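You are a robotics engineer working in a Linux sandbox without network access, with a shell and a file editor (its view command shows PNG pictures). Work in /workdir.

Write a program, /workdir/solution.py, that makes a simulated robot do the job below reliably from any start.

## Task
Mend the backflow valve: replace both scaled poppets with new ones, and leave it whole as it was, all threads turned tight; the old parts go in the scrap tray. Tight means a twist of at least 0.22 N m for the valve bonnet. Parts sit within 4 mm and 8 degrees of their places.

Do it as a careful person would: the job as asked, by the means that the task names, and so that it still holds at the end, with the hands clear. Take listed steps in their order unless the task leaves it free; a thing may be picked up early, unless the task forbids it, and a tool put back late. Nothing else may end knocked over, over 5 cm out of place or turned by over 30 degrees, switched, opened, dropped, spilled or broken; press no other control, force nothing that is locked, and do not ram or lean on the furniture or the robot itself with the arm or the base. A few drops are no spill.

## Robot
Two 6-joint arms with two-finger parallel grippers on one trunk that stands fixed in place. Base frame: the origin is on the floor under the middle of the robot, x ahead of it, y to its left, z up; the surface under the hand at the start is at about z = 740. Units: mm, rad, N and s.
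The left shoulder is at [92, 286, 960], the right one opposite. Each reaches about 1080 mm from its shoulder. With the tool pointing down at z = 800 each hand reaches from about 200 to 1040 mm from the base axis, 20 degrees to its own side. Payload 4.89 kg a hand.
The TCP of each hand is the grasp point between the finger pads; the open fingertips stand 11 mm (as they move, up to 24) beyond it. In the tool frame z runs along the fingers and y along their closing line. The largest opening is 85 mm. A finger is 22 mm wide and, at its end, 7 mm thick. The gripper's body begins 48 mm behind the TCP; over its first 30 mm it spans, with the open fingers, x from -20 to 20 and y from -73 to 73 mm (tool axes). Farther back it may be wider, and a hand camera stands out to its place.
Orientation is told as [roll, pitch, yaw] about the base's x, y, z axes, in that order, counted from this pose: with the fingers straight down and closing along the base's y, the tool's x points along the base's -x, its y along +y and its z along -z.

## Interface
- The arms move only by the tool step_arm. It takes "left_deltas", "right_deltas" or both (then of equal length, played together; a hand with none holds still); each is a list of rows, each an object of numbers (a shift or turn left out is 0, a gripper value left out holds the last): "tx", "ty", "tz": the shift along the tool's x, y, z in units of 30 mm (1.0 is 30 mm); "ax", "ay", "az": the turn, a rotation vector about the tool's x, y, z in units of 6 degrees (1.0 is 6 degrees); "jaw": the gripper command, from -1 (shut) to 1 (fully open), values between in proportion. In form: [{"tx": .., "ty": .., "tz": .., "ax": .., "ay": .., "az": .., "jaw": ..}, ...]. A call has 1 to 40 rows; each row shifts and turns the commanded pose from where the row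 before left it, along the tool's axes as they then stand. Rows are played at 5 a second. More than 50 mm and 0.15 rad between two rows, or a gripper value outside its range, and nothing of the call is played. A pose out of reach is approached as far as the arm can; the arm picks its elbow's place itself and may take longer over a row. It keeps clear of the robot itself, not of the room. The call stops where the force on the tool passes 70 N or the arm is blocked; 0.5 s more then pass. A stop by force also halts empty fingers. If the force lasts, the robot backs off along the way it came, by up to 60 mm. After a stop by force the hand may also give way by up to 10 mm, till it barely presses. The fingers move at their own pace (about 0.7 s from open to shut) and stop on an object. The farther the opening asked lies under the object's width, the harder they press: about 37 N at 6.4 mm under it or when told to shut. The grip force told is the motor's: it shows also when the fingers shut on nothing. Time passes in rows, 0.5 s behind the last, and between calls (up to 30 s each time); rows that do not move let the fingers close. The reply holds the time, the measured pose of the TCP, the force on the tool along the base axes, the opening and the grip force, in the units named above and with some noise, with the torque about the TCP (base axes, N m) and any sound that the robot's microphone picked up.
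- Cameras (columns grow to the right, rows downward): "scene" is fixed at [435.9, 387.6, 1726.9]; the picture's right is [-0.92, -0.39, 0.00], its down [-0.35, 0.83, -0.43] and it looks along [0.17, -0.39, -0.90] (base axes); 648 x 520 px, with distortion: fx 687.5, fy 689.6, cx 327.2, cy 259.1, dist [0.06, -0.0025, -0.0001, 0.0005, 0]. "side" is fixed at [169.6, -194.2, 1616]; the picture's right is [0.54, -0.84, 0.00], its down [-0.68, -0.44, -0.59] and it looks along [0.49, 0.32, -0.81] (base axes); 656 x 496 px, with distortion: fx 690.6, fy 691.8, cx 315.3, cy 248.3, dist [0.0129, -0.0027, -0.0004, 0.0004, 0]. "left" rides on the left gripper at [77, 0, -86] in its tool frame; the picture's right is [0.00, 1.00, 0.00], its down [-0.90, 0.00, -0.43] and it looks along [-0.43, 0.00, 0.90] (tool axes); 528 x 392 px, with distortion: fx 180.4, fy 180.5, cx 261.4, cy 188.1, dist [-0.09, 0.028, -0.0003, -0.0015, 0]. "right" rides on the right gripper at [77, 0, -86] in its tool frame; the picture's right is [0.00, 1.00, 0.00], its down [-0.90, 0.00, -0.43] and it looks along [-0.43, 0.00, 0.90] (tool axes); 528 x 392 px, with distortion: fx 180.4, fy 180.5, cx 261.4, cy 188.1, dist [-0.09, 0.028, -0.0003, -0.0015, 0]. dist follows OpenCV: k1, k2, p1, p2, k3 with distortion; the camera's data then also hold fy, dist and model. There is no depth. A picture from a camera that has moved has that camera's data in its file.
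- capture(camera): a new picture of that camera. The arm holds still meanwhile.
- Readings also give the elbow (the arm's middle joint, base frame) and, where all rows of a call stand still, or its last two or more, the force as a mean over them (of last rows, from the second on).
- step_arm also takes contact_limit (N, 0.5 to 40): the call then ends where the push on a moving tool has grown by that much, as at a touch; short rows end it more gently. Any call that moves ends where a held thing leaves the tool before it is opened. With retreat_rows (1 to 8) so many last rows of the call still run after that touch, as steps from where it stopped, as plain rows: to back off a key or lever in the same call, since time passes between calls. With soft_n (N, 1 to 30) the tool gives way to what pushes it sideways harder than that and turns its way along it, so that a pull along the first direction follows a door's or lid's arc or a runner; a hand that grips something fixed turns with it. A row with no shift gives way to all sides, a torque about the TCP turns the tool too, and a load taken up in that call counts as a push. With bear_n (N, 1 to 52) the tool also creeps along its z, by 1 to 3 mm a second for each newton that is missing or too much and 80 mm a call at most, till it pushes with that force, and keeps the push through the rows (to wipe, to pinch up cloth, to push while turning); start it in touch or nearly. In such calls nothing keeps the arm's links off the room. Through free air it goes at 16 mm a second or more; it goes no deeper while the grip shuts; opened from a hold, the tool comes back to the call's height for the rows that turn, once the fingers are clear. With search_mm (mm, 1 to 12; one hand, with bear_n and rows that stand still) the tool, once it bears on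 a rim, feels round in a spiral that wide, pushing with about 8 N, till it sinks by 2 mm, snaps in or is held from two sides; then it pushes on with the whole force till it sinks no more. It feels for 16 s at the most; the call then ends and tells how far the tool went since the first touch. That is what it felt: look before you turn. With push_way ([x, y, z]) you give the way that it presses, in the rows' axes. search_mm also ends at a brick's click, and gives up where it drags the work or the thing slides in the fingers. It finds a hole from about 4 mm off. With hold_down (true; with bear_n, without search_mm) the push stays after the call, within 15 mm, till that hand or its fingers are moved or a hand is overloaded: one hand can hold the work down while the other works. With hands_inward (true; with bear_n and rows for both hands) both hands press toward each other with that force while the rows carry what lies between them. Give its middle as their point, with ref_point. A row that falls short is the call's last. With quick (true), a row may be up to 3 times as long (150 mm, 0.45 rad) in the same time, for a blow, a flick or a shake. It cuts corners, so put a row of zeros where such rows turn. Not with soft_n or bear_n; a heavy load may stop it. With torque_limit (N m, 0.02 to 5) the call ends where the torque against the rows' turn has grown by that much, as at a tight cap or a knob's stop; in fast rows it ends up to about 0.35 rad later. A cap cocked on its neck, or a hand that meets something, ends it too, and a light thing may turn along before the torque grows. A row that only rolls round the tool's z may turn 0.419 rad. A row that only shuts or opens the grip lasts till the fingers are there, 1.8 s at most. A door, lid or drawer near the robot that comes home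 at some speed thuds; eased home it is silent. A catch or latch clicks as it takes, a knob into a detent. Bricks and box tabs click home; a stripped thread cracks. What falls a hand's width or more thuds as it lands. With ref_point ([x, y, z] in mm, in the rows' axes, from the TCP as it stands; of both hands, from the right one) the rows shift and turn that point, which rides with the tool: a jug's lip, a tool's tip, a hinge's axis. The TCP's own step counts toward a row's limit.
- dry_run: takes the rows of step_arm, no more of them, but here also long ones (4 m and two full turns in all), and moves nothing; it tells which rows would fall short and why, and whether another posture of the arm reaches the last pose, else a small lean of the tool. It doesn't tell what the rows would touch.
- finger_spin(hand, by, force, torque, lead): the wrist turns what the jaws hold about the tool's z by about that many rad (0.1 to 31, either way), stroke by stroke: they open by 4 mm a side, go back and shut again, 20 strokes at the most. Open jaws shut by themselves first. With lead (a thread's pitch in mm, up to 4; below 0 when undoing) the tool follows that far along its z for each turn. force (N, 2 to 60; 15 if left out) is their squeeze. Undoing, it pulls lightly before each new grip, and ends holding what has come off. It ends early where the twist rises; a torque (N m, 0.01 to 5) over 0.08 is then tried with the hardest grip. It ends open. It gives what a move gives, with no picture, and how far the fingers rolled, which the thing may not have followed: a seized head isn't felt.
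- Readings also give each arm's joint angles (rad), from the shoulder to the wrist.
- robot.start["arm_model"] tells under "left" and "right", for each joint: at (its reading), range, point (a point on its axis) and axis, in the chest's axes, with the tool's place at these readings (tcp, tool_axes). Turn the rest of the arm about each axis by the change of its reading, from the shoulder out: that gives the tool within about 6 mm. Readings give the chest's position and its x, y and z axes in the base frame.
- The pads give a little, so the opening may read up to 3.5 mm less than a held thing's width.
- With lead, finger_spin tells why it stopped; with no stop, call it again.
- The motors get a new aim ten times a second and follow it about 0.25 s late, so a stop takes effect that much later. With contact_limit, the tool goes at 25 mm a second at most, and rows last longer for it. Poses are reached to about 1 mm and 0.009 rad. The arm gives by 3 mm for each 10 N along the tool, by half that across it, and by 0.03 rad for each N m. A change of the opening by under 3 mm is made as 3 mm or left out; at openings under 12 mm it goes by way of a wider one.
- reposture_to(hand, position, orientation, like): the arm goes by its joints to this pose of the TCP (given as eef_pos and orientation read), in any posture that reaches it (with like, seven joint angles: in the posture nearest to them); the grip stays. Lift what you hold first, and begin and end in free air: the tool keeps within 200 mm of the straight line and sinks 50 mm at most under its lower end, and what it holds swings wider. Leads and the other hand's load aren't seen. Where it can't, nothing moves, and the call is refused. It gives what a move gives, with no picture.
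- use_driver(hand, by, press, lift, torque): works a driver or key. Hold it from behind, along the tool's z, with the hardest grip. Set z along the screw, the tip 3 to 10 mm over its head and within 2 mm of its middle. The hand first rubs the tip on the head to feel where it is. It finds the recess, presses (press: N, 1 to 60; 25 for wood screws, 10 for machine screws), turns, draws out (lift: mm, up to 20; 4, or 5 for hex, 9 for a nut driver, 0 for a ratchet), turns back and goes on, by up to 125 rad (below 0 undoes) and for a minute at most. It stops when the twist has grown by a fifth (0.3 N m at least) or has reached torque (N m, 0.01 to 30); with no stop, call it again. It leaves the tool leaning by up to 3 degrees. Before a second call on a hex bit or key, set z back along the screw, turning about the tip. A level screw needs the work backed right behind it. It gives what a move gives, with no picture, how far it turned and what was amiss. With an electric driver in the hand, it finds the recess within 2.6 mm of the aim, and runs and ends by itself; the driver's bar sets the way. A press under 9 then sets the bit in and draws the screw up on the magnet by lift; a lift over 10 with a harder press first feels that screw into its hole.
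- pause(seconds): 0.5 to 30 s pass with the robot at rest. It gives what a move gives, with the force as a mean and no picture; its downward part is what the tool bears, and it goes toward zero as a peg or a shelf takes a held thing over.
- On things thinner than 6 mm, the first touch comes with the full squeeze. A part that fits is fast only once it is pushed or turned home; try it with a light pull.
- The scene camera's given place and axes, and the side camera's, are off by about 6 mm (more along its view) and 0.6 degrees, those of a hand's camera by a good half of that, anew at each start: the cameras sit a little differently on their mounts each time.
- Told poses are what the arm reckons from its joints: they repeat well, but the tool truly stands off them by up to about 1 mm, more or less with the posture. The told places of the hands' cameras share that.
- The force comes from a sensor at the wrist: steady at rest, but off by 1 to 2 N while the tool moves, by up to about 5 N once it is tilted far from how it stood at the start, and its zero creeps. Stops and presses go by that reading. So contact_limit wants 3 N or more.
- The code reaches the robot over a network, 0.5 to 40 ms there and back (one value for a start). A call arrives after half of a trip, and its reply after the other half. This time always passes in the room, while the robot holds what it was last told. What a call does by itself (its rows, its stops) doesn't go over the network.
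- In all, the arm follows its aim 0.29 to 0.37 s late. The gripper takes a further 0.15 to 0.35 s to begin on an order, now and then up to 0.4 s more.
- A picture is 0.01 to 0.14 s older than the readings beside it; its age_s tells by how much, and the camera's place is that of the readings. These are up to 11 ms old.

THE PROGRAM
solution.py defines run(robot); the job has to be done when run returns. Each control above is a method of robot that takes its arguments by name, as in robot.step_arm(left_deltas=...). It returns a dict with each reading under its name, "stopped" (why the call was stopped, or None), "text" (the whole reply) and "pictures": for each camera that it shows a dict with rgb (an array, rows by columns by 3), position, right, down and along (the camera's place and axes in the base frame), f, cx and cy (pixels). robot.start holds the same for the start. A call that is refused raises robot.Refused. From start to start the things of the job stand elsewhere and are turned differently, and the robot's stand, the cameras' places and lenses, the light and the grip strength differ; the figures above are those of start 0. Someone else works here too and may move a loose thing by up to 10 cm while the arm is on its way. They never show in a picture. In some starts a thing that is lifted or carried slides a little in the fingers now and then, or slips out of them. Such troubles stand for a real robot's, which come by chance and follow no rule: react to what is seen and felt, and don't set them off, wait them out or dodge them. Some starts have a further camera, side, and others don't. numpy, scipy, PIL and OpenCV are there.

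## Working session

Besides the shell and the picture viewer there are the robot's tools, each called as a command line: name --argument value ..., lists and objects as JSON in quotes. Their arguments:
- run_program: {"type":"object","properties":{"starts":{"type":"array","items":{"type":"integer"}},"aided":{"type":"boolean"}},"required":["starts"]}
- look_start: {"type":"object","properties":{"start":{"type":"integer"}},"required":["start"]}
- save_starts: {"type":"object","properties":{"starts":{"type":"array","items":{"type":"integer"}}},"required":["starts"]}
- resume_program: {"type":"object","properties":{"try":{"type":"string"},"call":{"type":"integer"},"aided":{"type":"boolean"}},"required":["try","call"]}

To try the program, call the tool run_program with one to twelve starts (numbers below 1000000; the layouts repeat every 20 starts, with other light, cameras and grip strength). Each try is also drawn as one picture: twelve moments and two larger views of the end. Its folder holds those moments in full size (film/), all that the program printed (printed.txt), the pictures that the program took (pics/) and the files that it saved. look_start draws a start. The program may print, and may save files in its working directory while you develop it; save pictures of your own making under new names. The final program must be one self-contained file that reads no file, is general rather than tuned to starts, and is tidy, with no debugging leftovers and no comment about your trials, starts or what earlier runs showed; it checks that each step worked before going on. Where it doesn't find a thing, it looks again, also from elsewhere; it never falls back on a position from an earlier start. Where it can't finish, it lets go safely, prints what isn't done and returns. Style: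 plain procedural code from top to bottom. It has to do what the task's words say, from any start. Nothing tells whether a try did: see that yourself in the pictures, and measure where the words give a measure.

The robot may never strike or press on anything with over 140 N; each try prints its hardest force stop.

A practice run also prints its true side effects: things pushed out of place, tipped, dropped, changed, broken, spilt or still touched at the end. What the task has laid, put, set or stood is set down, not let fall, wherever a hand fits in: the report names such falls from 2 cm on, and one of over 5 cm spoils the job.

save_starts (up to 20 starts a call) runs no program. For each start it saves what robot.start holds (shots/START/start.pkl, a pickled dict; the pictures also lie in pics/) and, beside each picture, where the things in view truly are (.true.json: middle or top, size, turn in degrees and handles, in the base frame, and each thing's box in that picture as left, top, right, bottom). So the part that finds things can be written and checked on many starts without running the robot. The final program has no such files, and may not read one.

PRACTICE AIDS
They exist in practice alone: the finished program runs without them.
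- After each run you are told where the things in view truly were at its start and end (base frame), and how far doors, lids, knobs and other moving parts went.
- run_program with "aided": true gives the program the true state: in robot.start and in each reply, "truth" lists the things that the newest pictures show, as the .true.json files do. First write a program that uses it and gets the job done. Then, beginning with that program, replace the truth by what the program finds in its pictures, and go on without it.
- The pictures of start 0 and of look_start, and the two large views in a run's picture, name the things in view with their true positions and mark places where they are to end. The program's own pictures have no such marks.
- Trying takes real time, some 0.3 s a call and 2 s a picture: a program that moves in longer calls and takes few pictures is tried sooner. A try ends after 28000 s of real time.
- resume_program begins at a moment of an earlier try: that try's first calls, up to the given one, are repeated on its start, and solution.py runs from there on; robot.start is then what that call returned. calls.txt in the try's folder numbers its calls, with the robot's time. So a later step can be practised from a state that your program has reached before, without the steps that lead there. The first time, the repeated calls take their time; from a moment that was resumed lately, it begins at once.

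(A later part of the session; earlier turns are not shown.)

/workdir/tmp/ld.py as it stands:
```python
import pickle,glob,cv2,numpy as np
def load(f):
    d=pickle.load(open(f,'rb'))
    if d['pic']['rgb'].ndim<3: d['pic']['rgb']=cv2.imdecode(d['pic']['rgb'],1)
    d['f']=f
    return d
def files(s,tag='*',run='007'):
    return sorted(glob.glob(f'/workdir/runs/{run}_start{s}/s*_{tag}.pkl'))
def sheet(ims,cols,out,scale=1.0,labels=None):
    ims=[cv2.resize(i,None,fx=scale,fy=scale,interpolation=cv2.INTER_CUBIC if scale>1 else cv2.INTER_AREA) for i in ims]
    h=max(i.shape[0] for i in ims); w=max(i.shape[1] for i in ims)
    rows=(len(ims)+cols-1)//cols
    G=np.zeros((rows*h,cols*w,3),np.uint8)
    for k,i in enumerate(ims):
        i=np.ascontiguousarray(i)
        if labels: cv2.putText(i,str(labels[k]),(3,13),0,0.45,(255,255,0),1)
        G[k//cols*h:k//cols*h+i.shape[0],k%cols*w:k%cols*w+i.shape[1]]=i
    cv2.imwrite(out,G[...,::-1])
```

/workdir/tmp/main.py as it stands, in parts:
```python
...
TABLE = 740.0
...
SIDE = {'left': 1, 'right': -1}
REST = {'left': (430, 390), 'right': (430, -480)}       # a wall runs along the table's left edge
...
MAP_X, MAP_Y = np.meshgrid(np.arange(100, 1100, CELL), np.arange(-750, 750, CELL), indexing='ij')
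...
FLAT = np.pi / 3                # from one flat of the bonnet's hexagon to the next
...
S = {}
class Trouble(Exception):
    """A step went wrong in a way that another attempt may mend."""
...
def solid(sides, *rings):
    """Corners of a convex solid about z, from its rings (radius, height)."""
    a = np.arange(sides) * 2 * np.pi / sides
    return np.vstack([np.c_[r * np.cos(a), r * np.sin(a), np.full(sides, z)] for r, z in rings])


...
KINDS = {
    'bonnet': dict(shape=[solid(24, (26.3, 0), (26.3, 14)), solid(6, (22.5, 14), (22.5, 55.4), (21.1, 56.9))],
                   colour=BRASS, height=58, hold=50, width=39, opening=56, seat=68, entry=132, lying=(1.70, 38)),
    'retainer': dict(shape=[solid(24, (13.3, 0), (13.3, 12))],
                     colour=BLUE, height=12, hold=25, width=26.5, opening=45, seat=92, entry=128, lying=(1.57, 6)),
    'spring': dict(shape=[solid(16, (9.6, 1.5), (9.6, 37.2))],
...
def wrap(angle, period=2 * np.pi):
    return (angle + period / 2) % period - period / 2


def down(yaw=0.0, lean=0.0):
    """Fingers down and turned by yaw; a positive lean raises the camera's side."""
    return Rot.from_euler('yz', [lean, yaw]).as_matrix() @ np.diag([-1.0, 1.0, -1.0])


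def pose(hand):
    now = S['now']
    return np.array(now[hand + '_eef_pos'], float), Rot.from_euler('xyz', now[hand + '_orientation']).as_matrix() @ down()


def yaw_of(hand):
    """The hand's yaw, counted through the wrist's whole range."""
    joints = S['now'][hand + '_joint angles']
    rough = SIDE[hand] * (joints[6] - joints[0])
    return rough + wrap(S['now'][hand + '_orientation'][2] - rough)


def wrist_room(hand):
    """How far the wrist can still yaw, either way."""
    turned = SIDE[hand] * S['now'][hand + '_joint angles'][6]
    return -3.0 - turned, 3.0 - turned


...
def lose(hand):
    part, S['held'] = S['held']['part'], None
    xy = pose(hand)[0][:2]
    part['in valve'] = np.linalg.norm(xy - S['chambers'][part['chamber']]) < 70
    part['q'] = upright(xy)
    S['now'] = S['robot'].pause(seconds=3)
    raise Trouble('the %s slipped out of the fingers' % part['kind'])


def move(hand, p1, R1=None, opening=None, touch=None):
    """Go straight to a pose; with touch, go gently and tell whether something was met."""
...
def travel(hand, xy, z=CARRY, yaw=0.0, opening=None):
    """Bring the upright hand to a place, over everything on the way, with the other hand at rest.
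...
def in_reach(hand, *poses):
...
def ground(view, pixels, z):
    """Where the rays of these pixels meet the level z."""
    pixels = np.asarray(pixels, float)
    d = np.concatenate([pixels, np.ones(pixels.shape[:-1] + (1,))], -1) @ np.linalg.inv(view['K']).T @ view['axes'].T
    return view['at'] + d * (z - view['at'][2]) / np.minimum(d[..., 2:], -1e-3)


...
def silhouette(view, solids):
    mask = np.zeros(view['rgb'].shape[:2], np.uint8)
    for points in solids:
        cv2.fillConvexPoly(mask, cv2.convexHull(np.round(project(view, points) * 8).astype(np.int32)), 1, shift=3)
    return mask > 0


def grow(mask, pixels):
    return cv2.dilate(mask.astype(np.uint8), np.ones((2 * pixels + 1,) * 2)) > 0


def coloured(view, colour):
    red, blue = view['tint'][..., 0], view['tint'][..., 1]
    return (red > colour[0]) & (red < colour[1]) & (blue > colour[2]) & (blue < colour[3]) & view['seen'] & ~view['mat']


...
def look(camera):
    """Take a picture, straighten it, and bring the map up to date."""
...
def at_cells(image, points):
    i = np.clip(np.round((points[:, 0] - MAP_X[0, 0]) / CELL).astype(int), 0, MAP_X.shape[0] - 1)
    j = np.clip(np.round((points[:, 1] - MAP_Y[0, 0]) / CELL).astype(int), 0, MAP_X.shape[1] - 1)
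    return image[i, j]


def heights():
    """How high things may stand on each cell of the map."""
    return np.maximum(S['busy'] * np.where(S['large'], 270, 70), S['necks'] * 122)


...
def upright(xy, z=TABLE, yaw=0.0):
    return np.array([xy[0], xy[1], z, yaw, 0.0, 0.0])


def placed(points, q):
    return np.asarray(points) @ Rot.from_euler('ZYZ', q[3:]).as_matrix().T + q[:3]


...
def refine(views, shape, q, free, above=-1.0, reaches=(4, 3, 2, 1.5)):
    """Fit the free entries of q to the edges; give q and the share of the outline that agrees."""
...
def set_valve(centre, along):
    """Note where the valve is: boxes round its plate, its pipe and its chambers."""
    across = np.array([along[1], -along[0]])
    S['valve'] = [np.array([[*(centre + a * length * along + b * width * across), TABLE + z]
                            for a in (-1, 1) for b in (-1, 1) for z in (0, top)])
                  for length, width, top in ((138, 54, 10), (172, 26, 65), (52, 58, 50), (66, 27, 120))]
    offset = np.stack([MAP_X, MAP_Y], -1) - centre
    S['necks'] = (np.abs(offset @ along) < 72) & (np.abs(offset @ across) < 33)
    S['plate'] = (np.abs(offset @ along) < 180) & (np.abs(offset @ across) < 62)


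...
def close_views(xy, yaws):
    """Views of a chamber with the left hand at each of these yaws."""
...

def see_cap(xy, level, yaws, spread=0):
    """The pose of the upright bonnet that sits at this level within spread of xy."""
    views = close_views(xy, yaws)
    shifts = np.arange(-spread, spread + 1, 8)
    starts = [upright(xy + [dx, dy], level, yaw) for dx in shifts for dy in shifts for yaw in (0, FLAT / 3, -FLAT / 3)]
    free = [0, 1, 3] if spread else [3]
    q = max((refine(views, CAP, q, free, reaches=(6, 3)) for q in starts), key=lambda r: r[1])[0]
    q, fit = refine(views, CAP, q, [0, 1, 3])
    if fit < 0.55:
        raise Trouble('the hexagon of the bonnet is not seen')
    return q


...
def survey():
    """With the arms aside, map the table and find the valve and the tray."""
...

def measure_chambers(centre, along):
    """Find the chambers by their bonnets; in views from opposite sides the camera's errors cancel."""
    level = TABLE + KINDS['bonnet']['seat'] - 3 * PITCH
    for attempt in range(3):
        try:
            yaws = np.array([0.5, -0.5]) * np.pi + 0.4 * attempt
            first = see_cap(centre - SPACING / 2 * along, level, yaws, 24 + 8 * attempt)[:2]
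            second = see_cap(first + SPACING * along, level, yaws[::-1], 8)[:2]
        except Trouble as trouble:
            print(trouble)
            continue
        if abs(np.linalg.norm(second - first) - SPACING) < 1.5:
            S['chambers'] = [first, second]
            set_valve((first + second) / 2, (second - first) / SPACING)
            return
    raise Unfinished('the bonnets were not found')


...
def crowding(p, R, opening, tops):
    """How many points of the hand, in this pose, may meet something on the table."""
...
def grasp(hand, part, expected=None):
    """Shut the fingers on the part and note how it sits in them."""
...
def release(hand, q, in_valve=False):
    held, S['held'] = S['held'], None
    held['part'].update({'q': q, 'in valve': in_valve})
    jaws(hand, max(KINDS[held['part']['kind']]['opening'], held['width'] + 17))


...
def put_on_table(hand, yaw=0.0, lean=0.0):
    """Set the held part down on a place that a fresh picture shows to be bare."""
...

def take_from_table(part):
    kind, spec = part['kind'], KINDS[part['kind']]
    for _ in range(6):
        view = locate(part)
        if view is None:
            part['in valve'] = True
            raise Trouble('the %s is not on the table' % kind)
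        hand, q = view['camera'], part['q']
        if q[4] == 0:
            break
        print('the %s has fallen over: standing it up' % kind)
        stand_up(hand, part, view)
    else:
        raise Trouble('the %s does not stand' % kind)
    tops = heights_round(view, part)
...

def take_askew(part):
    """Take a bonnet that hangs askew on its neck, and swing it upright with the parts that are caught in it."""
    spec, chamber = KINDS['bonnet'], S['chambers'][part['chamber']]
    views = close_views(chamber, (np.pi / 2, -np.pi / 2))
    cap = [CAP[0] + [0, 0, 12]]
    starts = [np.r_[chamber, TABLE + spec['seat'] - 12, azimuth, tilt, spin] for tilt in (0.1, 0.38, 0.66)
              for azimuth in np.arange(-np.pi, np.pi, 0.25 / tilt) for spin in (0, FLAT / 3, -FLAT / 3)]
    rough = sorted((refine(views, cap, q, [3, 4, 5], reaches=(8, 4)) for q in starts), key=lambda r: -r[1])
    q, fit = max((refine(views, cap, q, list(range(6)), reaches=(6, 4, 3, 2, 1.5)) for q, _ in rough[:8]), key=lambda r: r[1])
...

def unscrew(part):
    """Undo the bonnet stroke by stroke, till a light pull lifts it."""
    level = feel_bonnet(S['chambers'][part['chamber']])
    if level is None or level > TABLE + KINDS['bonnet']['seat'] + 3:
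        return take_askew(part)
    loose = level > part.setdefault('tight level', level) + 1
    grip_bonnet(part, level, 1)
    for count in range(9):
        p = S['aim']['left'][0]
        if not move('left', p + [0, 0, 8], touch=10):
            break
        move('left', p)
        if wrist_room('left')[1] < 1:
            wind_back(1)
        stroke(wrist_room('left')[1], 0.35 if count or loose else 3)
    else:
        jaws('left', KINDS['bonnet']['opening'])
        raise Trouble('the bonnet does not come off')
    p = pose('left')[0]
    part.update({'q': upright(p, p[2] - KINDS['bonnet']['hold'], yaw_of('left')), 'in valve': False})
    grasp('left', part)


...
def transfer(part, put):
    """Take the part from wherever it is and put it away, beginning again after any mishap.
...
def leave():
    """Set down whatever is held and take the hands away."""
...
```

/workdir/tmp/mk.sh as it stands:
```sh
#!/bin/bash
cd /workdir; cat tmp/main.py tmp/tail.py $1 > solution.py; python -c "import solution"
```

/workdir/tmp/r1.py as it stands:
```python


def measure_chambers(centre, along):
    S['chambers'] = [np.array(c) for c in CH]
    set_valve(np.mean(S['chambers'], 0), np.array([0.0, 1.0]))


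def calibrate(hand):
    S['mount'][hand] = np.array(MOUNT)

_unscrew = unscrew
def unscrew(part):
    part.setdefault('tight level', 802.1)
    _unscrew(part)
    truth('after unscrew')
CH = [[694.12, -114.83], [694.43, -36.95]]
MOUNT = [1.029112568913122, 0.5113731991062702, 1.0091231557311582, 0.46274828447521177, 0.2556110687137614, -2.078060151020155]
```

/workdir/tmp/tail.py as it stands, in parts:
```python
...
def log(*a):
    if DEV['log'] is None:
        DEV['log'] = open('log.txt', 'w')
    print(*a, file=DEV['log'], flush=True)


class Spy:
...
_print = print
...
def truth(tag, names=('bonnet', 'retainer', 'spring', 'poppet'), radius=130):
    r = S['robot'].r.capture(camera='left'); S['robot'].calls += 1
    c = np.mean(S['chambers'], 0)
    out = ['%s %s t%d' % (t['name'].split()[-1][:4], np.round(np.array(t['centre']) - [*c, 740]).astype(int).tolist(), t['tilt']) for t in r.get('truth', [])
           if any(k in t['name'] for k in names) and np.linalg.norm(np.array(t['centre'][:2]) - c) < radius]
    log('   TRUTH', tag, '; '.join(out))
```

View /workdir/tmp/c.png

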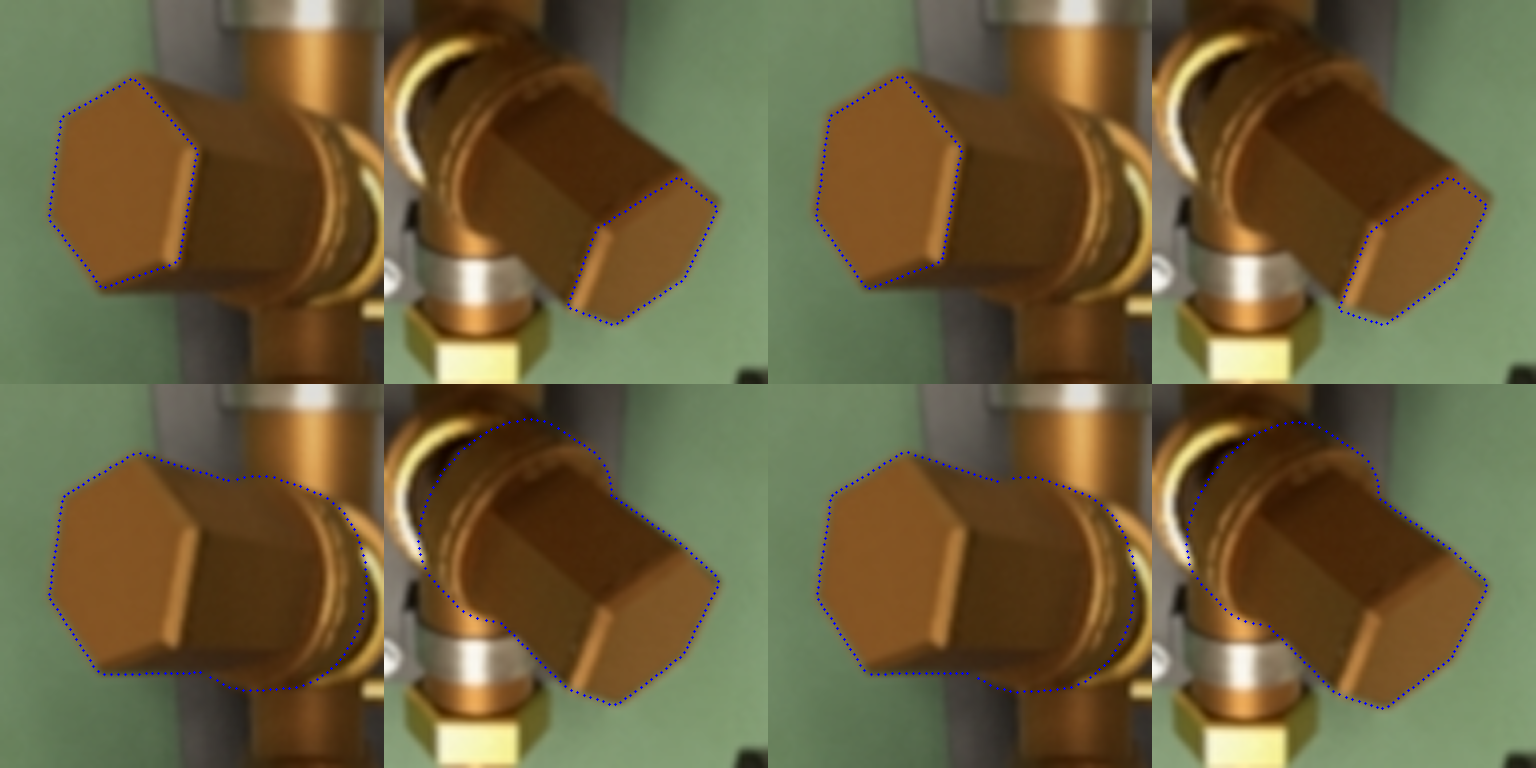

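```bash
cd /workdir; python - <<'EOF'
p='/workdir/tmp/main.py'; s=open(p).read()
a=s.index('def take_askew(part):'); b=s.index('def unscrew(part):')
s=s[:a]+'''def see_askew(chamber):
    """The pose of a bonnet that hangs on this neck at any tilt, or None."""
    views = close_views(chamber, (np.pi / 2, -np.pi / 2))
    shape = [points + [0, 0, 12] for points in KINDS['bonnet']['shape']]        # it tips about a point under its foot
    starts = [np.r_[chamber, TABLE + KINDS['bonnet']['seat'] - 11, azimuth, tilt, spin] for tilt in (0.1, 0.38, 0.66)
              for azimuth in np.arange(-np.pi, np.pi, 0.25 / tilt) for spin in (0, FLAT / 2)]
    rough = sorted((refine(views, shape, q, [3, 4, 5], reaches=(8, 4)) for q in starts), key=lambda r: -r[1])
    q, fit = max((refine(views, shape, q, list(range(6)), reaches=(6, 4, 3, 2, 1.5)) for q, _ in rough[:8]), key=lambda r: r[1])
    return np.r_[placed([0, 0, 12], q), q[3:]] if fit > 0.6 else None


def take_askew(part):
    """Take a bonnet that hangs askew on its neck, and swing it upright with the parts that are caught in it."""
    spec, chamber = KINDS['bonnet'], S['chambers'][part['chamber']]
    q = see_askew(chamber)
    if q is None:
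        part['in valve'] = False
        raise Trouble('the bonnet is not on its neck')
    tilt = q[4] * np.array([-np.sin(q[3]), np.cos(q[3]), 0])
    low, high = yaw_of('left') + np.array(wrist_room('left'))
    yaws = [yaw for yaw in wrap(q[3] + q[5], FLAT) + FLAT * np.arange(-3, 4) if low + 0.4 < yaw < high - 0.4]
    yaw = max(yaws, key=lambda a: q[4] * np.cos(a - q[3]) - 0.02 * abs(a))      # the camera on the high side
    travel('left', placed([0, 0, 58], q)[:2], yaw=yaw, opening=spec['opening'] + 4)
    home = np.r_[chamber, max(TABLE + spec['seat'] + 8, q[2])]
    for lean in abs(q[4]) * np.array([0, -0.5, -1]):
        grip = [0, 0, spec['hold'] - 10] - 10 * down(yaw, lean)[:, 2]
        turns = [(share, Rot.from_rotvec((1 - share) * tilt).as_matrix()) for share in np.linspace(0, 1, 5)]
        swing = [(q[:3] + share * (home - q[:3]) + T @ grip, T @ down(yaw, lean)) for share, T in turns]
        p, R = swing[0]
        if in_reach('left', (p - 55 * R[:, 2], R), *swing):
            break
    move('left', p - 55 * R[:, 2], R)
    if move('left', p, touch=6):
        move('left', p - 55 * R[:, 2])
        raise Trouble('the fingers met something beside the bonnet')
    part['q'] = q
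    grasp('left', part, spec['width'])
    if any(move('left', p, R, touch=20) for p, R in swing[1:]) or lean:
        move('left', S['aim']['left'][0] - [0, 0, 12], touch=5)
        release('left', q, in_valve=True)
        move('left', S['aim']['left'][0] - 45 * S['aim']['left'][1][:, 2])
        raise Trouble('the bonnet hung askew and has been set back on its neck')


'''+s[b:]
open(p,'w').write(s)
EOF
tmp/mk.sh tmp/r1.py
```

```text
(no output)
```

resume_program --try "014_start19" --call 93 --aided true

```text
start 19: the program ran to its end; ended at 805 s after 433 calls; force stops 0; side effects: none; picture: runs/017_start19/film.png
truly, at the start (base frame, mm): poppet middle [567.0, -37.0, 774.0], turned -105.0 degrees; poppet middle [604.0, -153.0, 774.0], turned 155.0 degrees; valve bonnet middle [695.0, -36.0, 831.0], turned -90.0 degrees; valve bonnet middle [695.0, -114.0, 831.0], turned -90.0 degrees; scrap top [735.0, 225.0, 744.0], turned -90.0 degrees; scrap tray middle [735.0, 225.0, 752.0], turned -90.0 degrees
truly, at the end (base frame, mm): valve bonnet middle [695.0, -36.0, 831.0], turned -151.0 degrees; valve bonnet middle [695.0, -114.0, 831.0], turned 149.0 degrees; scaled poppet middle [729.0, 255.0, 778.0], turned -90.0 degrees; scaled poppet middle [752.0, 203.0, 778.0], turned -81.0 degrees; scrap top [735.0, 225.0, 744.0], turned -90.0 degrees
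the bonnet hung askew and has been set back on its neck
the bonnet slipped out of the fingers
bonnet 1 is tight at 0.51 N m
bonnet 2 is tight at 0.57 N m
the valve is mended
clock 805.4 cpu 8 pics 61
```

```bash
cd /workdir; sed -n 20,125p runs/017_start19/log.txt | cut -c1-200 | grep -v "travel l"; grep -n -B3 -A12 "slipped" runs/017_start19/log.txt | cut -c1-200
```

```text
#20 PIC 5 left unscrew>unscrew>take_askew
#25 PIC 6 left unscrew>unscrew>take_askew
   fit [ 694.2 -115.4  796.5] [-26.1  38.5 -13.7] 0.82
   fit [ 694.2 -115.4  796.5] [-26.1  38.5  46.2] 0.82
   fit [ 694.3 -115.4  796.4] [-26.   38.4 -13.8] 0.82
   fit [ 694.2 -115.4  796.5] [-26.1  38.5  46.3] 0.83
   fit [ 694.2 -115.4  796.5] [-26.1  38.5  46.2] 0.82
   fit [ 694.2 -115.4  796.5] [-26.   38.5  46.2] 0.82
   fit [ 703.  -115.3  796.6] [-107.4   14.9   75.4] 0.47
   fit [ 703.3 -115.1  796.7] [-105.1   15.5   25.2] 0.45
#29 DRY left hand would fall short: row 1, 2, 3, 4 (row 1: joint 3 at its end (1 is at the shoulder); short 
#30 DRY left hand would fall short: row 1, 2, 3 (row 1: joint 3 at its end (1 is at the shoulder); short by 
#31 DRY every row is in reach
#32 unscrew>unscrew>take_askew l 173.4 p [728.5, -121.5, 902.1] o [-0.143, -0.01, -0.642] j -0.161 F [1.2, 0.0, -0.5] T -0.02 w 59.9 | 
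#33 unscrew>unscrew>take_askew l 176.9 p [723.3, -127.8, 847.5] o [-0.143, -0.01, -0.642] j -0.152 F [0.3, -0.2, -0.2] T 0.0 w 59.9 | 
#34 unscrew>unscrew>take_askew>grasp l 178.8 p [723.5, -127.5, 847.6] o [-0.145, -0.011, -0.644] j -0.154 F [0.8, 2.8, 0.1] T -0.06 w 38.9 | 
   GRASP bonnet 0 38.9 [13.7  0.  29. ]
#35 unscrew>unscrew>take_askew l 180.0 p [715.8, -124.2, 852.4] o [-0.114, -0.178, -0.644] j -0.148 F [0.8, 0.1, -3.9] T -0.03 w 38.9 | 
#36 unscrew>unscrew>take_askew l 181.2 p [707.0, -119.6, 857.9] o [-0.082, -0.344, -0.653] j -0.148 F [1.0, -0.2, -4.3] T -0.04 w 38.9 | 
#37 unscrew>unscrew>take_askew l 182.5 p [698.0, -115.4, 862.1] o [-0.045, -0.509, -0.667] j -0.147 F [0.3, -0.6, -4.6] T 0.01 w 38.9 | 
#38 unscrew>unscrew>take_askew l 183.7 p [689.4, -110.3, 864.4] o [-0.002, -0.674, -0.691] j -0.15 F [-0.2, -0.4, -4.8] T 0.05 w 38.9 | 
#39 unscrew>unscrew>take_askew l 185.1 p [688.8, -110.0, 855.7] o [-0.002, -0.671, -0.691] j -0.15 F [-0.4, 0.1, -3.8] T 0.0 w 38.9 | stopped in row 3 (left hand): touch; .. the row's line, as far alo
#40 unscrew>unscrew>take_askew>release l 186.5 p [688.7, -110.7, 855.5] o [-0.002, -0.671, -0.691] j -0.148 F [0.0, -0.1, -1.1] T 0.03 w 56.7 | 
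#41 unscrew>unscrew>take_askew l 187.7 p [667.6, -92.2, 891.0] o [-0.002, -0.672, -0.691] j -0.157 F [0.4, -0.3, -1.6] T -0.01 w 56.7 | 
PRINT the bonnet hung askew and has been set back on its neck
#46 unscrew>unscrew>feel_bonnet l 195.5 p [693.6, -115.0, 890.2] o [0.003, 0.002, 0.0] j 0.539 F [0.4, -0.3, 0.9] T 0.0 w 0.0 | stopped in row 6 (left hand): touch; .. the row's line, as far along as 
#47 unscrew>unscrew>feel_bonnet l 196.7 p [693.8, -115.0, 904.8] o [0.003, 0.002, 0.0] j 0.539 F [0.6, -0.2, -0.4] T -0.04 w 0.0 | 
   FEEL 808.2
#51 PIC 7 left unscrew>unscrew>grip_bonnet>see_cap
   fit [ 693.9 -114.4  808.2] [20.1  0.   0. ] 0.98
   CAP [ 693.9 -114.4  808.2] 20.1 truth-d [1.1 0.4] z 837.0 tilt 0 yaw 51.0
#52 unscrew>unscrew>grip_bonnet l 201.8 p [694.4, -114.9, 908.4] o [0.003, 0.002, 0.0] j 0.539 F [1.1, -0.4, 0.2] T -0.01 w 55.9 | 
#53 unscrew>unscrew>grip_bonnet l 203.8 p [693.8, -114.8, 908.3] o [0.005, -0.002, -2.794] j -2.257 F [0.6, -0.6, 0.2] T -0.02 w 55.9 | 
#54 unscrew>unscrew>grip_bonnet l 207.1 p [694.0, -114.9, 858.4] o [0.005, -0.002, -2.793] j -2.255 F [0.8, -0.2, 0.1] T 0.01 w 55.9 | 
#55 unscrew>unscrew>grip_bonnet l 209.1 p [694.0, -114.6, 858.4] o [0.003, -0.002, -2.791] j -2.255 F [0.7, -0.4, 0.0] T 0.01 w 38.9 | 
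#56 unscrew>unscrew l 210.3 p [694.0, -114.6, 858.3] o [0.003, -0.002, -2.791] j -2.255 F [0.5, -0.3, 0.3] T 0.01 w 38.9 | stopped in row 2 (left hand): touch; .. the row's line, as far along as the t
#57 unscrew>unscrew l 211.1 p [694.1, -114.6, 858.3] o [0.003, -0.002, -2.791] j -2.255 F [1.0, -0.4, 0.0] T 0.01 w 38.9 | 
#58 unscrew>unscrew>stroke l 214.3 p [693.9, -114.7, 858.4] o [0.0, -0.003, 2.462] j 3.002 F [1.1, 2.5, -0.1] T -0.01 w 38.9 | 
#59 unscrew>unscrew l 215.5 p [693.9, -115.2, 867.4] o [0.003, -0.002, 2.459] j 2.998 F [0.9, -0.1, -3.5] T -0.01 w 38.9 | 
#60 unscrew>unscrew>grasp l 216.4 p [693.9, -115.2, 867.6] o [0.003, -0.002, 2.459] j 2.998 F [0.8, -0.1, -3.3] T -0.01 w 38.9 | 
   GRASP bonnet 0 38.9 [ 0.1  0.  33.7]
   TRUTH after unscrew popp [-90, -77, 34] t0; bonn [1, 40, 91] t0; bonn [1, -39, 106] t0; popp [0, -37, 78] t0
#66 PIC 8 left put_on_table
   shows 1.0
#67 put_on_table l 224.0 p [519.9, -102.2, 940.1] o [-0.004, 0.0, 0.002] j 0.654 F [1.1, -0.2, -3.3] T 0.0 w 38.9 | 
#68 put_on_table l 225.7 p [519.9, -102.4, 811.5] o [-0.004, 0.0, 0.002] j 0.654 F [0.4, -0.5, -3.0] T 0.01 w 38.9 | 
#69 put_on_table l 227.8 p [520.3, -102.5, 790.4] o [-0.004, 0.0, 0.002] j 0.654 F [0.4, -0.4, -2.6] T 0.01 w 38.9 | stopped in row 8 (left hand): touch; .. the row's line, as far along as the tool go
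#70 put_on_table>release l 229.2 p [520.3, -102.5, 790.4] o [-0.004, 0.0, 0.002] j 0.654 F [0.4, -0.3, -0.2] T 0.01 w 56.4 | 
#71 put_on_table l 230.4 p [520.1, -102.6, 835.6] o [-0.004, 0.0, 0.002] j 0.654 F [0.1, -0.5, -0.3] T -0.04 w 56.7 | 
#72 put_on_table l 232.1 p [520.1, -102.5, 939.7] o [-0.004, 0.0, 0.002] j 0.654 F [0.4, -0.4, -0.7] T -0.04 w 56.7 | 
#73 PIC 9 left put_on_table
   SIGHT bonnet 0 (array([ 519. , -103.1,  740. ]), array([1.3, 0. , 0. ]), 'truth-d [1.  1.1] z 769.0 tilt 0 yaw -150.0')
#76 unscrew>unscrew>feel_bonnet l 237.6 p [694.3, -36.9, 884.1] o [-0.004, 0.002, 0.0] j 0.45 F [0.7, -0.2, 1.2] T 0.01 w 0.0 | stopped in row 7 (left hand): touch; .. the row's line, as far along as 
#77 unscrew>unscrew>feel_bonnet l 238.9 p [694.5, -36.9, 905.3] o [-0.004, 0.002, 0.0] j 0.45 F [0.1, -0.2, -0.4] T -0.02 w 0.0 | 
   FEEL 802.1
#81 PIC 10 left unscrew>unscrew>grip_bonnet>see_cap
   fit [694.1 -36.8 802.1] [0.1 0.  0. ] 1.0
   CAP [694.1 -36.8 802.1] 0.1 truth-d [0.9 0.8] z 831.0 tilt 0 yaw -90.0
#82 unscrew>unscrew>grip_bonnet l 243.9 p [694.4, -36.9, 901.8] o [0.002, 0.0, 0.0] j 0.452 F [0.6, -0.6, 0.1] T -0.02 w 56.4 | 
#83 unscrew>unscrew>grip_bonnet l 246.2 p [694.4, -37.0, 902.0] o [0.002, -0.002, -3.142] j -2.69 F [0.7, 0.1, 0.0] T -0.01 w 56.4 | 
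#84 unscrew>unscrew>grip_bonnet l 249.4 p [694.3, -37.0, 852.7] o [0.002, -0.002, -3.14] j -2.688 F [0.5, -0.5, 0.1] T 0.0 w 56.4 | 
#85 unscrew>unscrew>grip_bonnet l 251.5 p [694.4, -36.5, 851.9] o [0.0, -0.002, -3.14] j -2.688 F [0.3, -1.0, 0.1] T 0.0 w 38.9 | 
#86 unscrew>unscrew l 252.6 p [694.4, -36.5, 851.9] o [0.0, -0.002, -3.14] j -2.688 F [0.2, -0.7, 0.1] T 0.01 w 38.9 | stopped in row 2 (left hand): touch; .. the row's line, as far along as the tool 
#87 unscrew>unscrew l 253.4 p [694.4, -36.5, 851.9] o [0.0, -0.002, -3.14] j -2.688 F [0.4, -0.8, -0.1] T 0.03 w 38.9 | 
#88 unscrew>unscrew>stroke l 256.9 p [694.2, -36.4, 853.8] o [0.0, -0.002, 2.549] j 3.0 F [0.2, -0.2, 0.2] T -0.08 w 38.9 | 
#89 unscrew>unscrew l 258.0 p [694.2, -36.4, 853.8] o [0.0, -0.002, 2.549] j 3.0 F [0.2, 0.0, -1.7] T -0.02 w 38.9 | stopped in row 2 (left hand): touch; .. the row's line, as far along as the tool go
#90 unscrew>unscrew l 258.8 p [694.2, -36.4, 853.8] o [0.0, -0.002, 2.549] j 3.0 F [0.3, -0.4, -0.4] T -0.02 w 38.9 | 
#91 unscrew>unscrew>wind_back l 260.1 p [694.2, -36.4, 853.8] o [0.0, -0.002, 2.549] j 3.0 F [0.3, -0.3, -0.2] T -0.03 w 56.4 | 
#92 unscrew>unscrew>wind_back l 263.3 p [694.6, -36.7, 854.1] o [0.004, 0.0, -2.69] j -2.239 F [0.2, -0.1, 0.1] T -0.02 w 56.4 | 
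#93 unscrew>unscrew>wind_back l 265.4 p [694.4, -36.6, 854.1] o [0.002, 0.0, -2.69] j -2.239 F [0.3, -0.4, 0.1] T -0.03 w 38.9 | 
#94 unscrew>unscrew>stroke l 268.6 p [694.6, -36.5, 855.7] o [0.003, 0.0, 2.553] j 3.004 F [0.6, -0.4, -0.3] T -0.07 w 38.9 | 
#95 unscrew>unscrew l 269.8 p [694.6, -36.5, 855.7] o [0.003, 0.0, 2.553] j 3.004 F [0.0, 0.0, -1.6] T -0.02 w 38.9 | stopped in row 2 (left hand): touch; .. the row's line, as far along as the tool g
#96 unscrew>unscrew l 270.6 p [694.6, -36.5, 855.7] o [0.003, 0.0, 2.553] j 3.004 F [0.3, -0.1, -0.5] T -0.02 w 38.9 | 
#97 unscrew>unscrew>wind_back l 271.9 p [694.6, -36.5, 855.7] o [0.003, 0.0, 2.553] j 3.004 F [0.4, -0.3, -0.3] T -0.03 w 56.4 | 
#98 unscrew>unscrew>wind_back l 275.1 p [694.4, -36.7, 855.9] o [0.005, 0.003, -2.686] j -2.234 F [0.3, -0.5, -0.2] T -0.01 w 56.4 | 
#99 unscrew>unscrew>wind_back l 277.2 p [694.4, -36.6, 855.9] o [0.005, 0.003, -2.686] j -2.234 F [0.5, -0.3, -0.2] T -0.01 w 38.9 | 
#100 unscrew>unscrew>stroke l 280.4 p [694.6, -36.3, 857.5] o [0.005, 0.002, 2.546] j 2.997 F [0.4, 0.7, 0.3] T -0.06 w 38.9 | 
#101 unscrew>unscrew l 281.6 p [694.6, -36.3, 857.5] o [0.005, 0.002, 2.546] j 2.997 F [0.0, 0.5, -2.0] T -0.01 w 38.9 | stopped in row 2 (left hand): touch; .. the row's line, as far along as the too
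#102 unscrew>unscrew l 282.4 p [694.6, -36.3, 857.5] o [0.005, 0.002, 2.546] j 2.997 F [0.3, 0.7, -0.5] T -0.01 w 38.9 | 
413-   GRASP bonnet 0 38.9 [-0.2  0.  33.5]
414-#324 screw_on>travel l 600.6 p [518.8, -103.2, 923.2] o [0.002, -0.002, 1.051] j 1.707 F [0.6, -0.2, 0.2] T -0.04 w 0.0 | stopped in row 4 (left hand): the held thing left the tool; the commanded 
415-#325 screw_on>travel>lose l 604.1 p [518.9, -103.2, 923.2] o [0.003, -0.002, 1.051] j 1.707 F [0.6, -0.2, 0.0] T -0.04 w 0.0 | 
416:PRINT the bonnet slipped out of the fingers
417-#326 take_from_table>locate>travel l 605.4 p [519.0, -102.9, 939.6] o [0.003, -0.002, 1.051] j 1.709 F [0.4, -0.5, -0.1] T -0.04 w 0.0 | 
418-#327 take_from_table>locate>travel l 606.6 p [518.9, -102.8, 939.4] o [0.001, -0.002, 0.002] j 0.658 F [0.2, -0.2, -0.4] T -0.02 w 0.0 | 
419-#328 take_from_table>locate>travel l 607.5 p [518.9, -102.8, 939.4] o [0.001, -0.002, 0.004] j 0.661 F [0.2, -0.3, -0.4] T -0.02 w 0.0 | 
420-#329 PIC 54 left take_from_table>locate
421-   SIGHT bonnet 0 (array([514.3, -99.5, 740. ]), array([-4.7,  0. ,  0. ]), 'truth-d [0.7 0.5] z 769.0 tilt 0 yaw -154.0')
422-#330 take_from_table l 609.0 p [518.8, -102.7, 940.4] o [0.0, 0.004, 0.965] j 1.621 F [0.3, 0.1, 0.4] T -0.04 w 0.0 | 
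423-#331 take_from_table l 610.6 p [514.4, -100.3, 843.1] o [0.002, 0.004, 0.965] j 1.621 F [0.4, -0.2, 0.0] T 0.01 w 55.9 | 
424-#332 PIC 55 left take_from_table
425-   fit [514.3 -99.3 740. ] [-4.4  0.   0. ] 0.84
426-#333 take_from_table l 614.2 p [514.5, -100.4, 789.7] o [0.002, 0.004, 0.965] j 1.621 F [0.6, -0.4, 0.3] T 0.01 w 55.9 | 
427-#334 PIC 56 left take_from_table
428-   fit [514.4 -99.2 740. ] [-4.4  0.   0. ] 0.96
```

```bash
cd /workdir; cat > tmp/mkr.py <<'EOF'
import sys; sys.path.insert(0,'/workdir/tmp')
import ld,re,glob
run,start,body=sys.argv[1:4]
L=open(f'/workdir/runs/{run}_start{start}/log.txt').read()
d=ld.load(sorted(glob.glob(f'/workdir/runs/{run}_start{start}/s*.pkl'))[-1])
head='''

def init(robot):
    S.clear()
    S.update({'robot': Spy(robot), 'now': robot.start, 'held': None, 'working': None, 'mapped': False, 'leftmost': REST['left'][1],
              'mount': {k: np.array(v) for k, v in %s.items()}, 'parts': [], 'stem': [np.zeros(2), np.zeros(2)],
              'busy': np.ones(MAP_X.shape, bool), 'large': np.zeros(MAP_X.shape, bool), 'necks': np.zeros(MAP_X.shape, bool),
              'fixed cameras': ['scene']})
    S['aim'] = {hand: pose(hand) for hand in SIDE}
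    S['wanted'] = {hand: down() for hand in SIDE}
    survey()
    S['chambers'] = [np.array(c) for c in %s]
    set_valve(np.mean(S['chambers'], 0), np.array([0.0, 1.0]))

'''%({k:v.tolist() for k,v in d['mount'].items()},re.search('CHAMBERS (.*)',L).group(1))
open('/workdir/tmp/r.py','w').write(head+open(body).read())
EOF
cat > tmp/b148.py <<'EOF'
def run(robot):
    init(robot)
    part = {'kind': 'bonnet', 'chamber': 1, 'in valve': True, 'q': upright(S['chambers'][1]), 'tight level': 801.8}
    S['parts'].append(part)
    transfer(part, screw_on)
    truth('end')
    leave()
EOF
python tmp/mkr.py 014 148 tmp/b148.py; tmp/mk.sh tmp/r.py
```

```text
(no output)
```

resume_program --try "014_start148" --call 479 --aided true

```text
start 148: the program ran to its end; ended at 868 s after 78 calls; force stops 0; side effects: none; picture: runs/018_start148/film.png
truly, at the start (base frame, mm): poppet middle [773.0, -138.0, 774.0], turned -164.0 degrees; poppet middle [390.0, -152.0, 774.0], turned -143.0 degrees; valve bonnet middle [595.0, -36.0, 831.0], turned -90.0 degrees; valve bonnet middle [595.0, -114.0, 831.0], turned -90.0 degrees; scrap top [635.0, 225.0, 744.0], turned -90.0 degrees; scrap tray middle [635.0, 225.0, 752.0], turned -90.0 degrees
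truly, at the end (base frame, mm): poppet middle [596.0, -115.0, 818.0], turned -167.0 degrees; poppet middle [596.0, -37.0, 818.0], turned -140.0 degrees; valve bonnet middle [595.0, -36.0, 831.0], turned 27.0 degrees; valve bonnet middle [595.0, -114.0, 831.0], turned -91.0 degrees; scaled poppet middle [645.0, 242.0, 778.0], turned -90.0 degrees; scaled poppet middle [596.0, 202.0, 778.0], turned -100.0 degrees; scrap top [635.0, 225.0, 744.0], turned -90.0 degrees; scrap tray middle [635.0, 225.0, 752.0], turned -90.0 degrees
bonnet 2 is tight at 0.53 N m
```

```bash
cd /workdir; grep -v "travel l" runs/018_start148/log.txt | sed -n 8,50p | cut -c1-190; grep TRUTH runs/018_start148/log.txt
```

```text
   SURVEY [581.1 -74.5] [644.  218.3] 414.0
#10 unscrew>feel_bonnet l 749.4 p [595.1, -36.5, 880.1] o [0.004, -0.004, 0.0] j 0.517 F [0.6, 0.4, 0.0] T 0.02 w 0.0 | 
#11 unscrew>feel_bonnet l 750.6 p [595.0, -36.6, 905.4] o [0.004, -0.004, 0.0] j 0.517 F [0.1, -0.1, -0.7] T 0.01 w 0.0 | 
   FEEL None
#16 PIC 3 left unscrew>take_askew
#21 PIC 4 left unscrew>take_askew
   fit [594.5 -35.3 797. ] [141.1  37.9  -7.4] 0.81
   fit [594.6 -35.3 797. ] [141.1  37.9  -7.4] 0.81
   fit [594.6 -35.3 797. ] [141.1  37.9  52.5] 0.81
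   fit [595.1 -36.4 802.8] [-147.1    8.6    0.2] 0.4
   fit [594.6 -35.2 797. ] [141.2  37.9  -7.5] 0.81
   fit [595.8 -36.7 799.2] [140.5  40.5  -6.9] 0.73
   fit [595.3 -36.6 800.8] [-160.8    8.8   11.6] 0.41
   fit [594.9 -29.4 793.8] [-107.1   31.2    2.2] 0.39
#25 DRY every row is in reach
#26 unscrew>take_askew l 769.5 p [539.3, 10.6, 889.2] o [0.553, 0.388, -2.793] j -2.419 F [1.5, 0.5, 0.4] T -0.07 w 60.5 | 
#27 unscrew>take_askew l 773.0 p [565.3, -10.9, 846.9] o [0.551, 0.388, -2.794] j -2.407 F [1.0, 0.8, -0.2] T -0.06 w 60.5 | 
#28 unscrew>take_askew>grasp l 774.8 p [565.1, -10.7, 846.5] o [0.551, 0.388, -2.793] j -2.407 F [0.2, 1.6, -0.7] T -0.01 w 38.9 | 
   GRASP bonnet 1 38.9 [-1.  -0.  34.4]
#29 unscrew>take_askew l 776.0 p [572.4, -16.6, 852.2] o [0.4, 0.3, -2.841] j -2.409 F [0.8, 2.7, -3.3] T 0.01 w 38.9 | 
#30 unscrew>take_askew l 777.2 p [579.0, -22.8, 857.5] o [0.262, 0.202, -2.876] j -2.405 F [0.3, 0.9, -3.3] T -0.01 w 38.9 | 
#31 unscrew>take_askew l 778.5 p [586.8, -29.1, 862.6] o [0.129, 0.105, -2.898] j -2.398 F [0.6, 0.4, -3.6] T 0.02 w 38.9 | 
#32 unscrew>take_askew l 779.7 p [594.4, -35.8, 865.7] o [0.0, 0.005, -2.904] j -2.388 F [0.3, 0.0, -3.6] T 0.02 w 38.9 | 
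#37 screw_on l 789.6 p [593.9, -35.8, 857.5] o [0.007, -0.002, -0.003] j 0.513 F [0.3, -0.7, -3.0] T 0.01 w 38.9 | stopped in row 18 (left hand): touch; .. the row's line, as far along as th
#38 screw_on>release l 790.8 p [593.8, -35.8, 857.5] o [0.007, -0.002, -0.003] j 0.513 F [0.3, -0.1, -0.4] T 0.03 w 56.7 | 
#42 screw_on>feel_bonnet l 796.7 p [594.5, -36.6, 889.7] o [0.003, -0.003, -0.004] j 0.515 F [-0.1, 0.3, 1.5] T 0.04 w 0.0 | stopped in row 6 (left hand): touch; .. the row's line, as far al
#43 screw_on>feel_bonnet l 797.9 p [594.3, -36.6, 905.0] o [0.003, -0.005, -0.004] j 0.515 F [0.2, -0.1, -0.6] T -0.01 w 0.0 | 
   FEEL 807.7
#47 PIC 5 left screw_on>grip_bonnet>see_cap
   fit [595.  -35.9 807.7] [-0.7  0.   0. ] 1.0
   CAP [595.  -35.9 807.7] -0.7 truth-d [ 0.  -0.1] z 837.0 tilt 0 yaw 30.0
#48 screw_on>grip_bonnet l 802.8 p [594.9, -36.7, 907.9] o [0.002, 0.0, 0.002] j 0.518 F [0.5, -0.6, 0.0] T 0.03 w 55.9 | 
#49 screw_on>grip_bonnet l 804.7 p [594.9, -36.8, 907.5] o [-0.002, -0.003, 2.082] j 2.599 F [0.5, -0.5, 0.0] T 0.01 w 55.9 | 
#50 screw_on>grip_bonnet l 807.9 p [594.7, -36.6, 857.1] o [-0.002, -0.004, 2.079] j 2.595 F [1.0, 1.0, 0.2] T 0.03 w 55.9 | 
#51 screw_on>grip_bonnet l 809.1 p [595.1, -36.4, 857.2] o [-0.004, -0.003, 2.084] j 2.599 F [2.5, 1.2, 0.5] T 0.03 w 39.2 | 
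#52 screw_on>stroke l 812.5 p [595.7, -36.1, 855.3] o [-0.002, 0.0, 2.768] j -3.0 F [2.7, 1.4, -0.1] T 0.07 w 39.2 | 
#53 screw_on>wind_back l 814.0 p [594.6, -36.6, 855.6] o [-0.002, 0.0, 2.768] j -3.0 F [0.5, 0.5, 0.1] T 0.0 w 56.7 | 
#54 screw_on>wind_back l 817.2 p [594.4, -36.5, 855.6] o [0.004, -0.002, 1.726] j 2.241 F [0.5, 0.0, 0.4] T 0.02 w 56.7 | 
#55 screw_on>wind_back l 819.0 p [595.0, -36.4, 855.7] o [0.002, -0.002, 1.726] j 2.241 F [1.1, 0.2, 0.1] T 0.01 w 38.9 | 
#56 screw_on>stroke l 822.4 p [595.5, -36.1, 854.0] o [0.0, -0.002, 2.763] j -3.005 F [3.0, 1.8, -0.3] T 0.08 w 38.9 | 
#57 screw_on>wind_back l 823.6 p [594.7, -36.4, 853.9] o [0.0, -0.002, 2.763] j -3.007 F [0.3, 0.4, -0.4] T 0.03 w 56.7 | 
#58 screw_on>wind_back l 826.8 p [594.8, -36.4, 854.0] o [-0.003, -0.004, 1.723] j 2.239 F [0.4, 0.1, 0.0] T 0.02 w 56.7 | 
#59 screw_on>wind_back l 828.6 p [595.1, -36.3, 854.1] o [-0.003, -0.004, 1.723] j 2.239 F [-0.1, 0.0, 0.0] T 0.01 w 39.2 | 
   TRUTH end popp [1, -40, 78] t0; popp [1, 38, 78] t0; bonn [0, 39, 91] t0; bonn [0, -39, 91] t0
```

```bash
cd /workdir; python - <<'EOF'
p='/workdir/tmp/main.py'; s=open(p).read()
def rep(a,b,n=1):
    global s
    assert s.count(a)==n,(a,s.count(a))
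    s=s.replace(a,b)

rep('''def see_cap(xy, level, yaws, spread=0):''','''def valve_views():
    """Views of the valve's near and far side, always from the same two poses."""
    views = []
    for yaw in (0, -2.9):
        travel('left', np.mean(S['chambers'], axis=0), yaw=yaw, opening=85)
        views.append(look('left'))
    return views


def fallen_on_valve(view, before, kind):
    """The largest patch of this kind's colour that has appeared on the valve outside its chambers, or None."""
    now, then = (cv2.GaussianBlur(np.log(v['rgb'] + 12), (0, 0), 0.7) for v in (view, before))
    now -= np.median(now - then, axis=(0, 1))
    brighter, darker = now - cv2.dilate(then, np.ones((3, 3))), cv2.erode(then, np.ones((3, 3))) - now
    changed = (brighter.max(2) > 0.12) | (darker.max(2) > 0.45) | (darker.max(2) - darker.min(2).clip(0) > 0.15)
    columns = silhouette(view, [solid(16, (28, 58), (28, 72), (24, 128)) + [*xy, TABLE] for xy in S['chambers']])
    mask = (changed & coloured(view, KINDS[kind]['colour']) & ~grow(columns, 1)).astype(np.uint8)
    mask = cv2.morphologyEx(cv2.morphologyEx(mask, cv2.MORPH_CLOSE, np.ones((3, 3))), cv2.MORPH_OPEN, np.ones((3, 3)))
    count, labels = cv2.connectedComponents(grow(mask, 2).astype(np.uint8))
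    valve = silhouette(view, S['valve'])
    patches = [(labels == label) & (mask > 0) for label in range(1, count)]
    return max((patch for patch in patches if patch.sum() > 40 and (grow(patch, 3) & valve).any()), key=np.sum, default=None)


def see_cap(xy, level, yaws, spread=0):''')

rep('''def take_from_table(part):
    kind, spec = part['kind'], KINDS[part['kind']]
''','''def take_off_valve(part):
    """If the part has fallen on the valve or its plate, lift it off as it lies and put it on the table."""
    spec = KINDS[part['kind']]
    sightings = [(view, fallen_on_valve(view, before, part['kind'])) for view, before in zip(valve_views(), S['bare valve'])]
    sightings = [(view, patch) for view, patch in sightings if patch is not None]
    if not sightings:
        return
    view, patch = max(sightings, key=lambda s: s[1].sum())
    points = ground(view, np.argwhere(patch)[:, ::-1], TABLE + 8 + spec['height'] / 3)[:, :2]
    centre = points.mean(0)
    tops = np.maximum(heights() * ~grow(S['plate'], 12), S['valve tops'])
    choices = []
    for yaw in np.arange(-6, 7) * np.pi / 12:
        extent = (points - centre) @ [-np.sin(yaw), np.cos(yaw)]
        opening = min(max(np.ptp(extent), spec['width']) + 20, 85)
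        choices.append((6 * crowding(np.r_[centre, TABLE + 35], down(yaw), opening, tops) + np.ptp(extent) + abs(yaw), yaw, opening))
    _, yaw, opening = min(choices)
    print('the %s lies on the valve: lifting it off' % part['kind'])
    travel('left', centre, TABLE + 150, yaw, opening)
    move('left', [*centre, TABLE + 22], touch=5)
    move('left', S['aim']['left'][0] + [0, 0, 5])
    part['q'] = upright(centre, TABLE + 3)
    grasp('left', part)
    put_on_table('left', yaw)


def take_from_table(part):
    kind, spec = part['kind'], KINDS[part['kind']]
    if part.get('dropped'):
        take_off_valve(part)
        part['dropped'] = False
''')
rep('''            part['in valve'] = True
            raise Trouble('the %s is not on the table' % kind)''','''            part['in valve'] = part['dropped'] = True
            raise Trouble('the %s is not on the table' % kind)''')
rep('''    part['q'] = upright(xy)
    S['now'] = S['robot'].pause''','''    part['dropped'] = at_cells(grow(S['plate'], 15), xy[None])[0]
    part['q'] = upright(xy)
    S['now'] = S['robot'].pause''')
rep('''    across = np.array([along[1], -along[0]])
    S['valve'] = [np.array([[*(centre + a * length * along + b * width * across), TABLE + z]
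                            for a in (-1, 1) for b in (-1, 1) for z in (0, top)])
                  for length, width, top in ((138, 54, 10), (172, 26, 65), (52, 58, 50), (66, 27, 120))]
    offset = np.stack([MAP_X, MAP_Y], -1) - centre
''','''    across = np.array([along[1], -along[0]])
    boxes = (138, 54, 10), (172, 26, 65), (52, 58, 50), (66, 27, 120)
    S['valve'] = [np.array([[*(centre + a * length * along + b * width * across), TABLE + z]
                            for a in (-1, 1) for b in (-1, 1) for z in (0, top)]) for length, width, top in boxes]
    offset = np.stack([MAP_X, MAP_Y], -1) - centre
    S['valve tops'] = np.max([top * ((np.abs(offset @ along) < length) & (np.abs(offset @ across) < width))
                              for length, width, top in boxes], axis=0)
''')
rep('''    measure_chambers(centre, along)
''','''    measure_chambers(centre, along)
    S['bare valve'] = valve_views()
''')
open(p,'w').write(s)
EOF
cat > tmp/drop.py <<'EOF'


# practice only: let go at random moments to exercise the recovery code
RNG = np.random.default_rng(int(time.time() * 1000) % 100000)
DROP = {'left': 0, 'total': 0}
_play, _transfer = play, transfer


def transfer(part, put):
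    DROP['left'] = 1
    log('== TRANSFER', part['kind'], part['chamber'], put.__name__)
    _transfer(part, put)


def play(hand, rows, p1, R1, follow=0.0, **options):
    held = S['held']
    p0, R0 = S['aim'][hand]
    names = [f.name for f in traceback.extract_stack()]
    if held and held['hand'] == hand and not options and DROP['left'] and 'travel' in names and len(rows) > 2 and np.linalg.norm(p1 - p0) > 20:
        kind = held['part']['kind']
        over = at_cells(S['plate'], np.array([p0[:2], p1[:2]]))
        lift = p1[2] - p0[2] > 20
        chance = CHANCE(kind, over.any(), lift)
        if RNG.random() < chance:
            DROP['left'] -= 1; DROP['total'] += 1
            rows = [dict(r) for r in rows]
            if lift:
                k = int(RNG.integers(0, 2))
                a = RNG.uniform(0, 2 * np.pi); m = RNG.uniform(0, 5) / 30
                rows[k].update(tx=rows[k]['tx'] + m * np.cos(a), ty=rows[k]['ty'] + m * np.sin(a), ay=RNG.uniform(-0.7, 0.7))
            else:
                k = int(RNG.integers(0, max(1, len(rows) - 2))) if not over.any() else (0 if over[0] else max(0, len(rows) - 2 - int(RNG.integers(0, 3))))
            rows[k]['jaw'] = (held['width'] + 20) / 42.5 - 1
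            S['now'] = S['robot'].step_arm(**{hand + '_deltas': rows[:k + 4]})
            S['aim'][hand] = pose(hand)
            log('   FAKE', kind, 'lift' if lift else 'carry', 'valve' if over.any() else 'table', k, np.round(pose(hand)[0] - [*np.mean(S['chambers'], 0), 740]))
            try:
                lose(hand)
            finally:
                truth('after drop', radius=400)
    return _play(hand, rows, p1, R1, follow, **options)


def CHANCE(kind, over, lift):
    if over:
        return 0.6 if kind == 'bonnet' else 0.2
    return 0.06


def print(*a, **k):
    if 'file' in k:
        return _print(*a, **k)
    log('PRINT', *a)
    if a[0] in ('stopped:', 'clock', 'the valve is mended') or 'Traceback' in str(a[0]) or 'Error' in str(a[0]):
        _print(*a, 'drops', DROP['total'])
EOF
tmp/mk.sh tmp/drop.py
```

```text
(no output)
```

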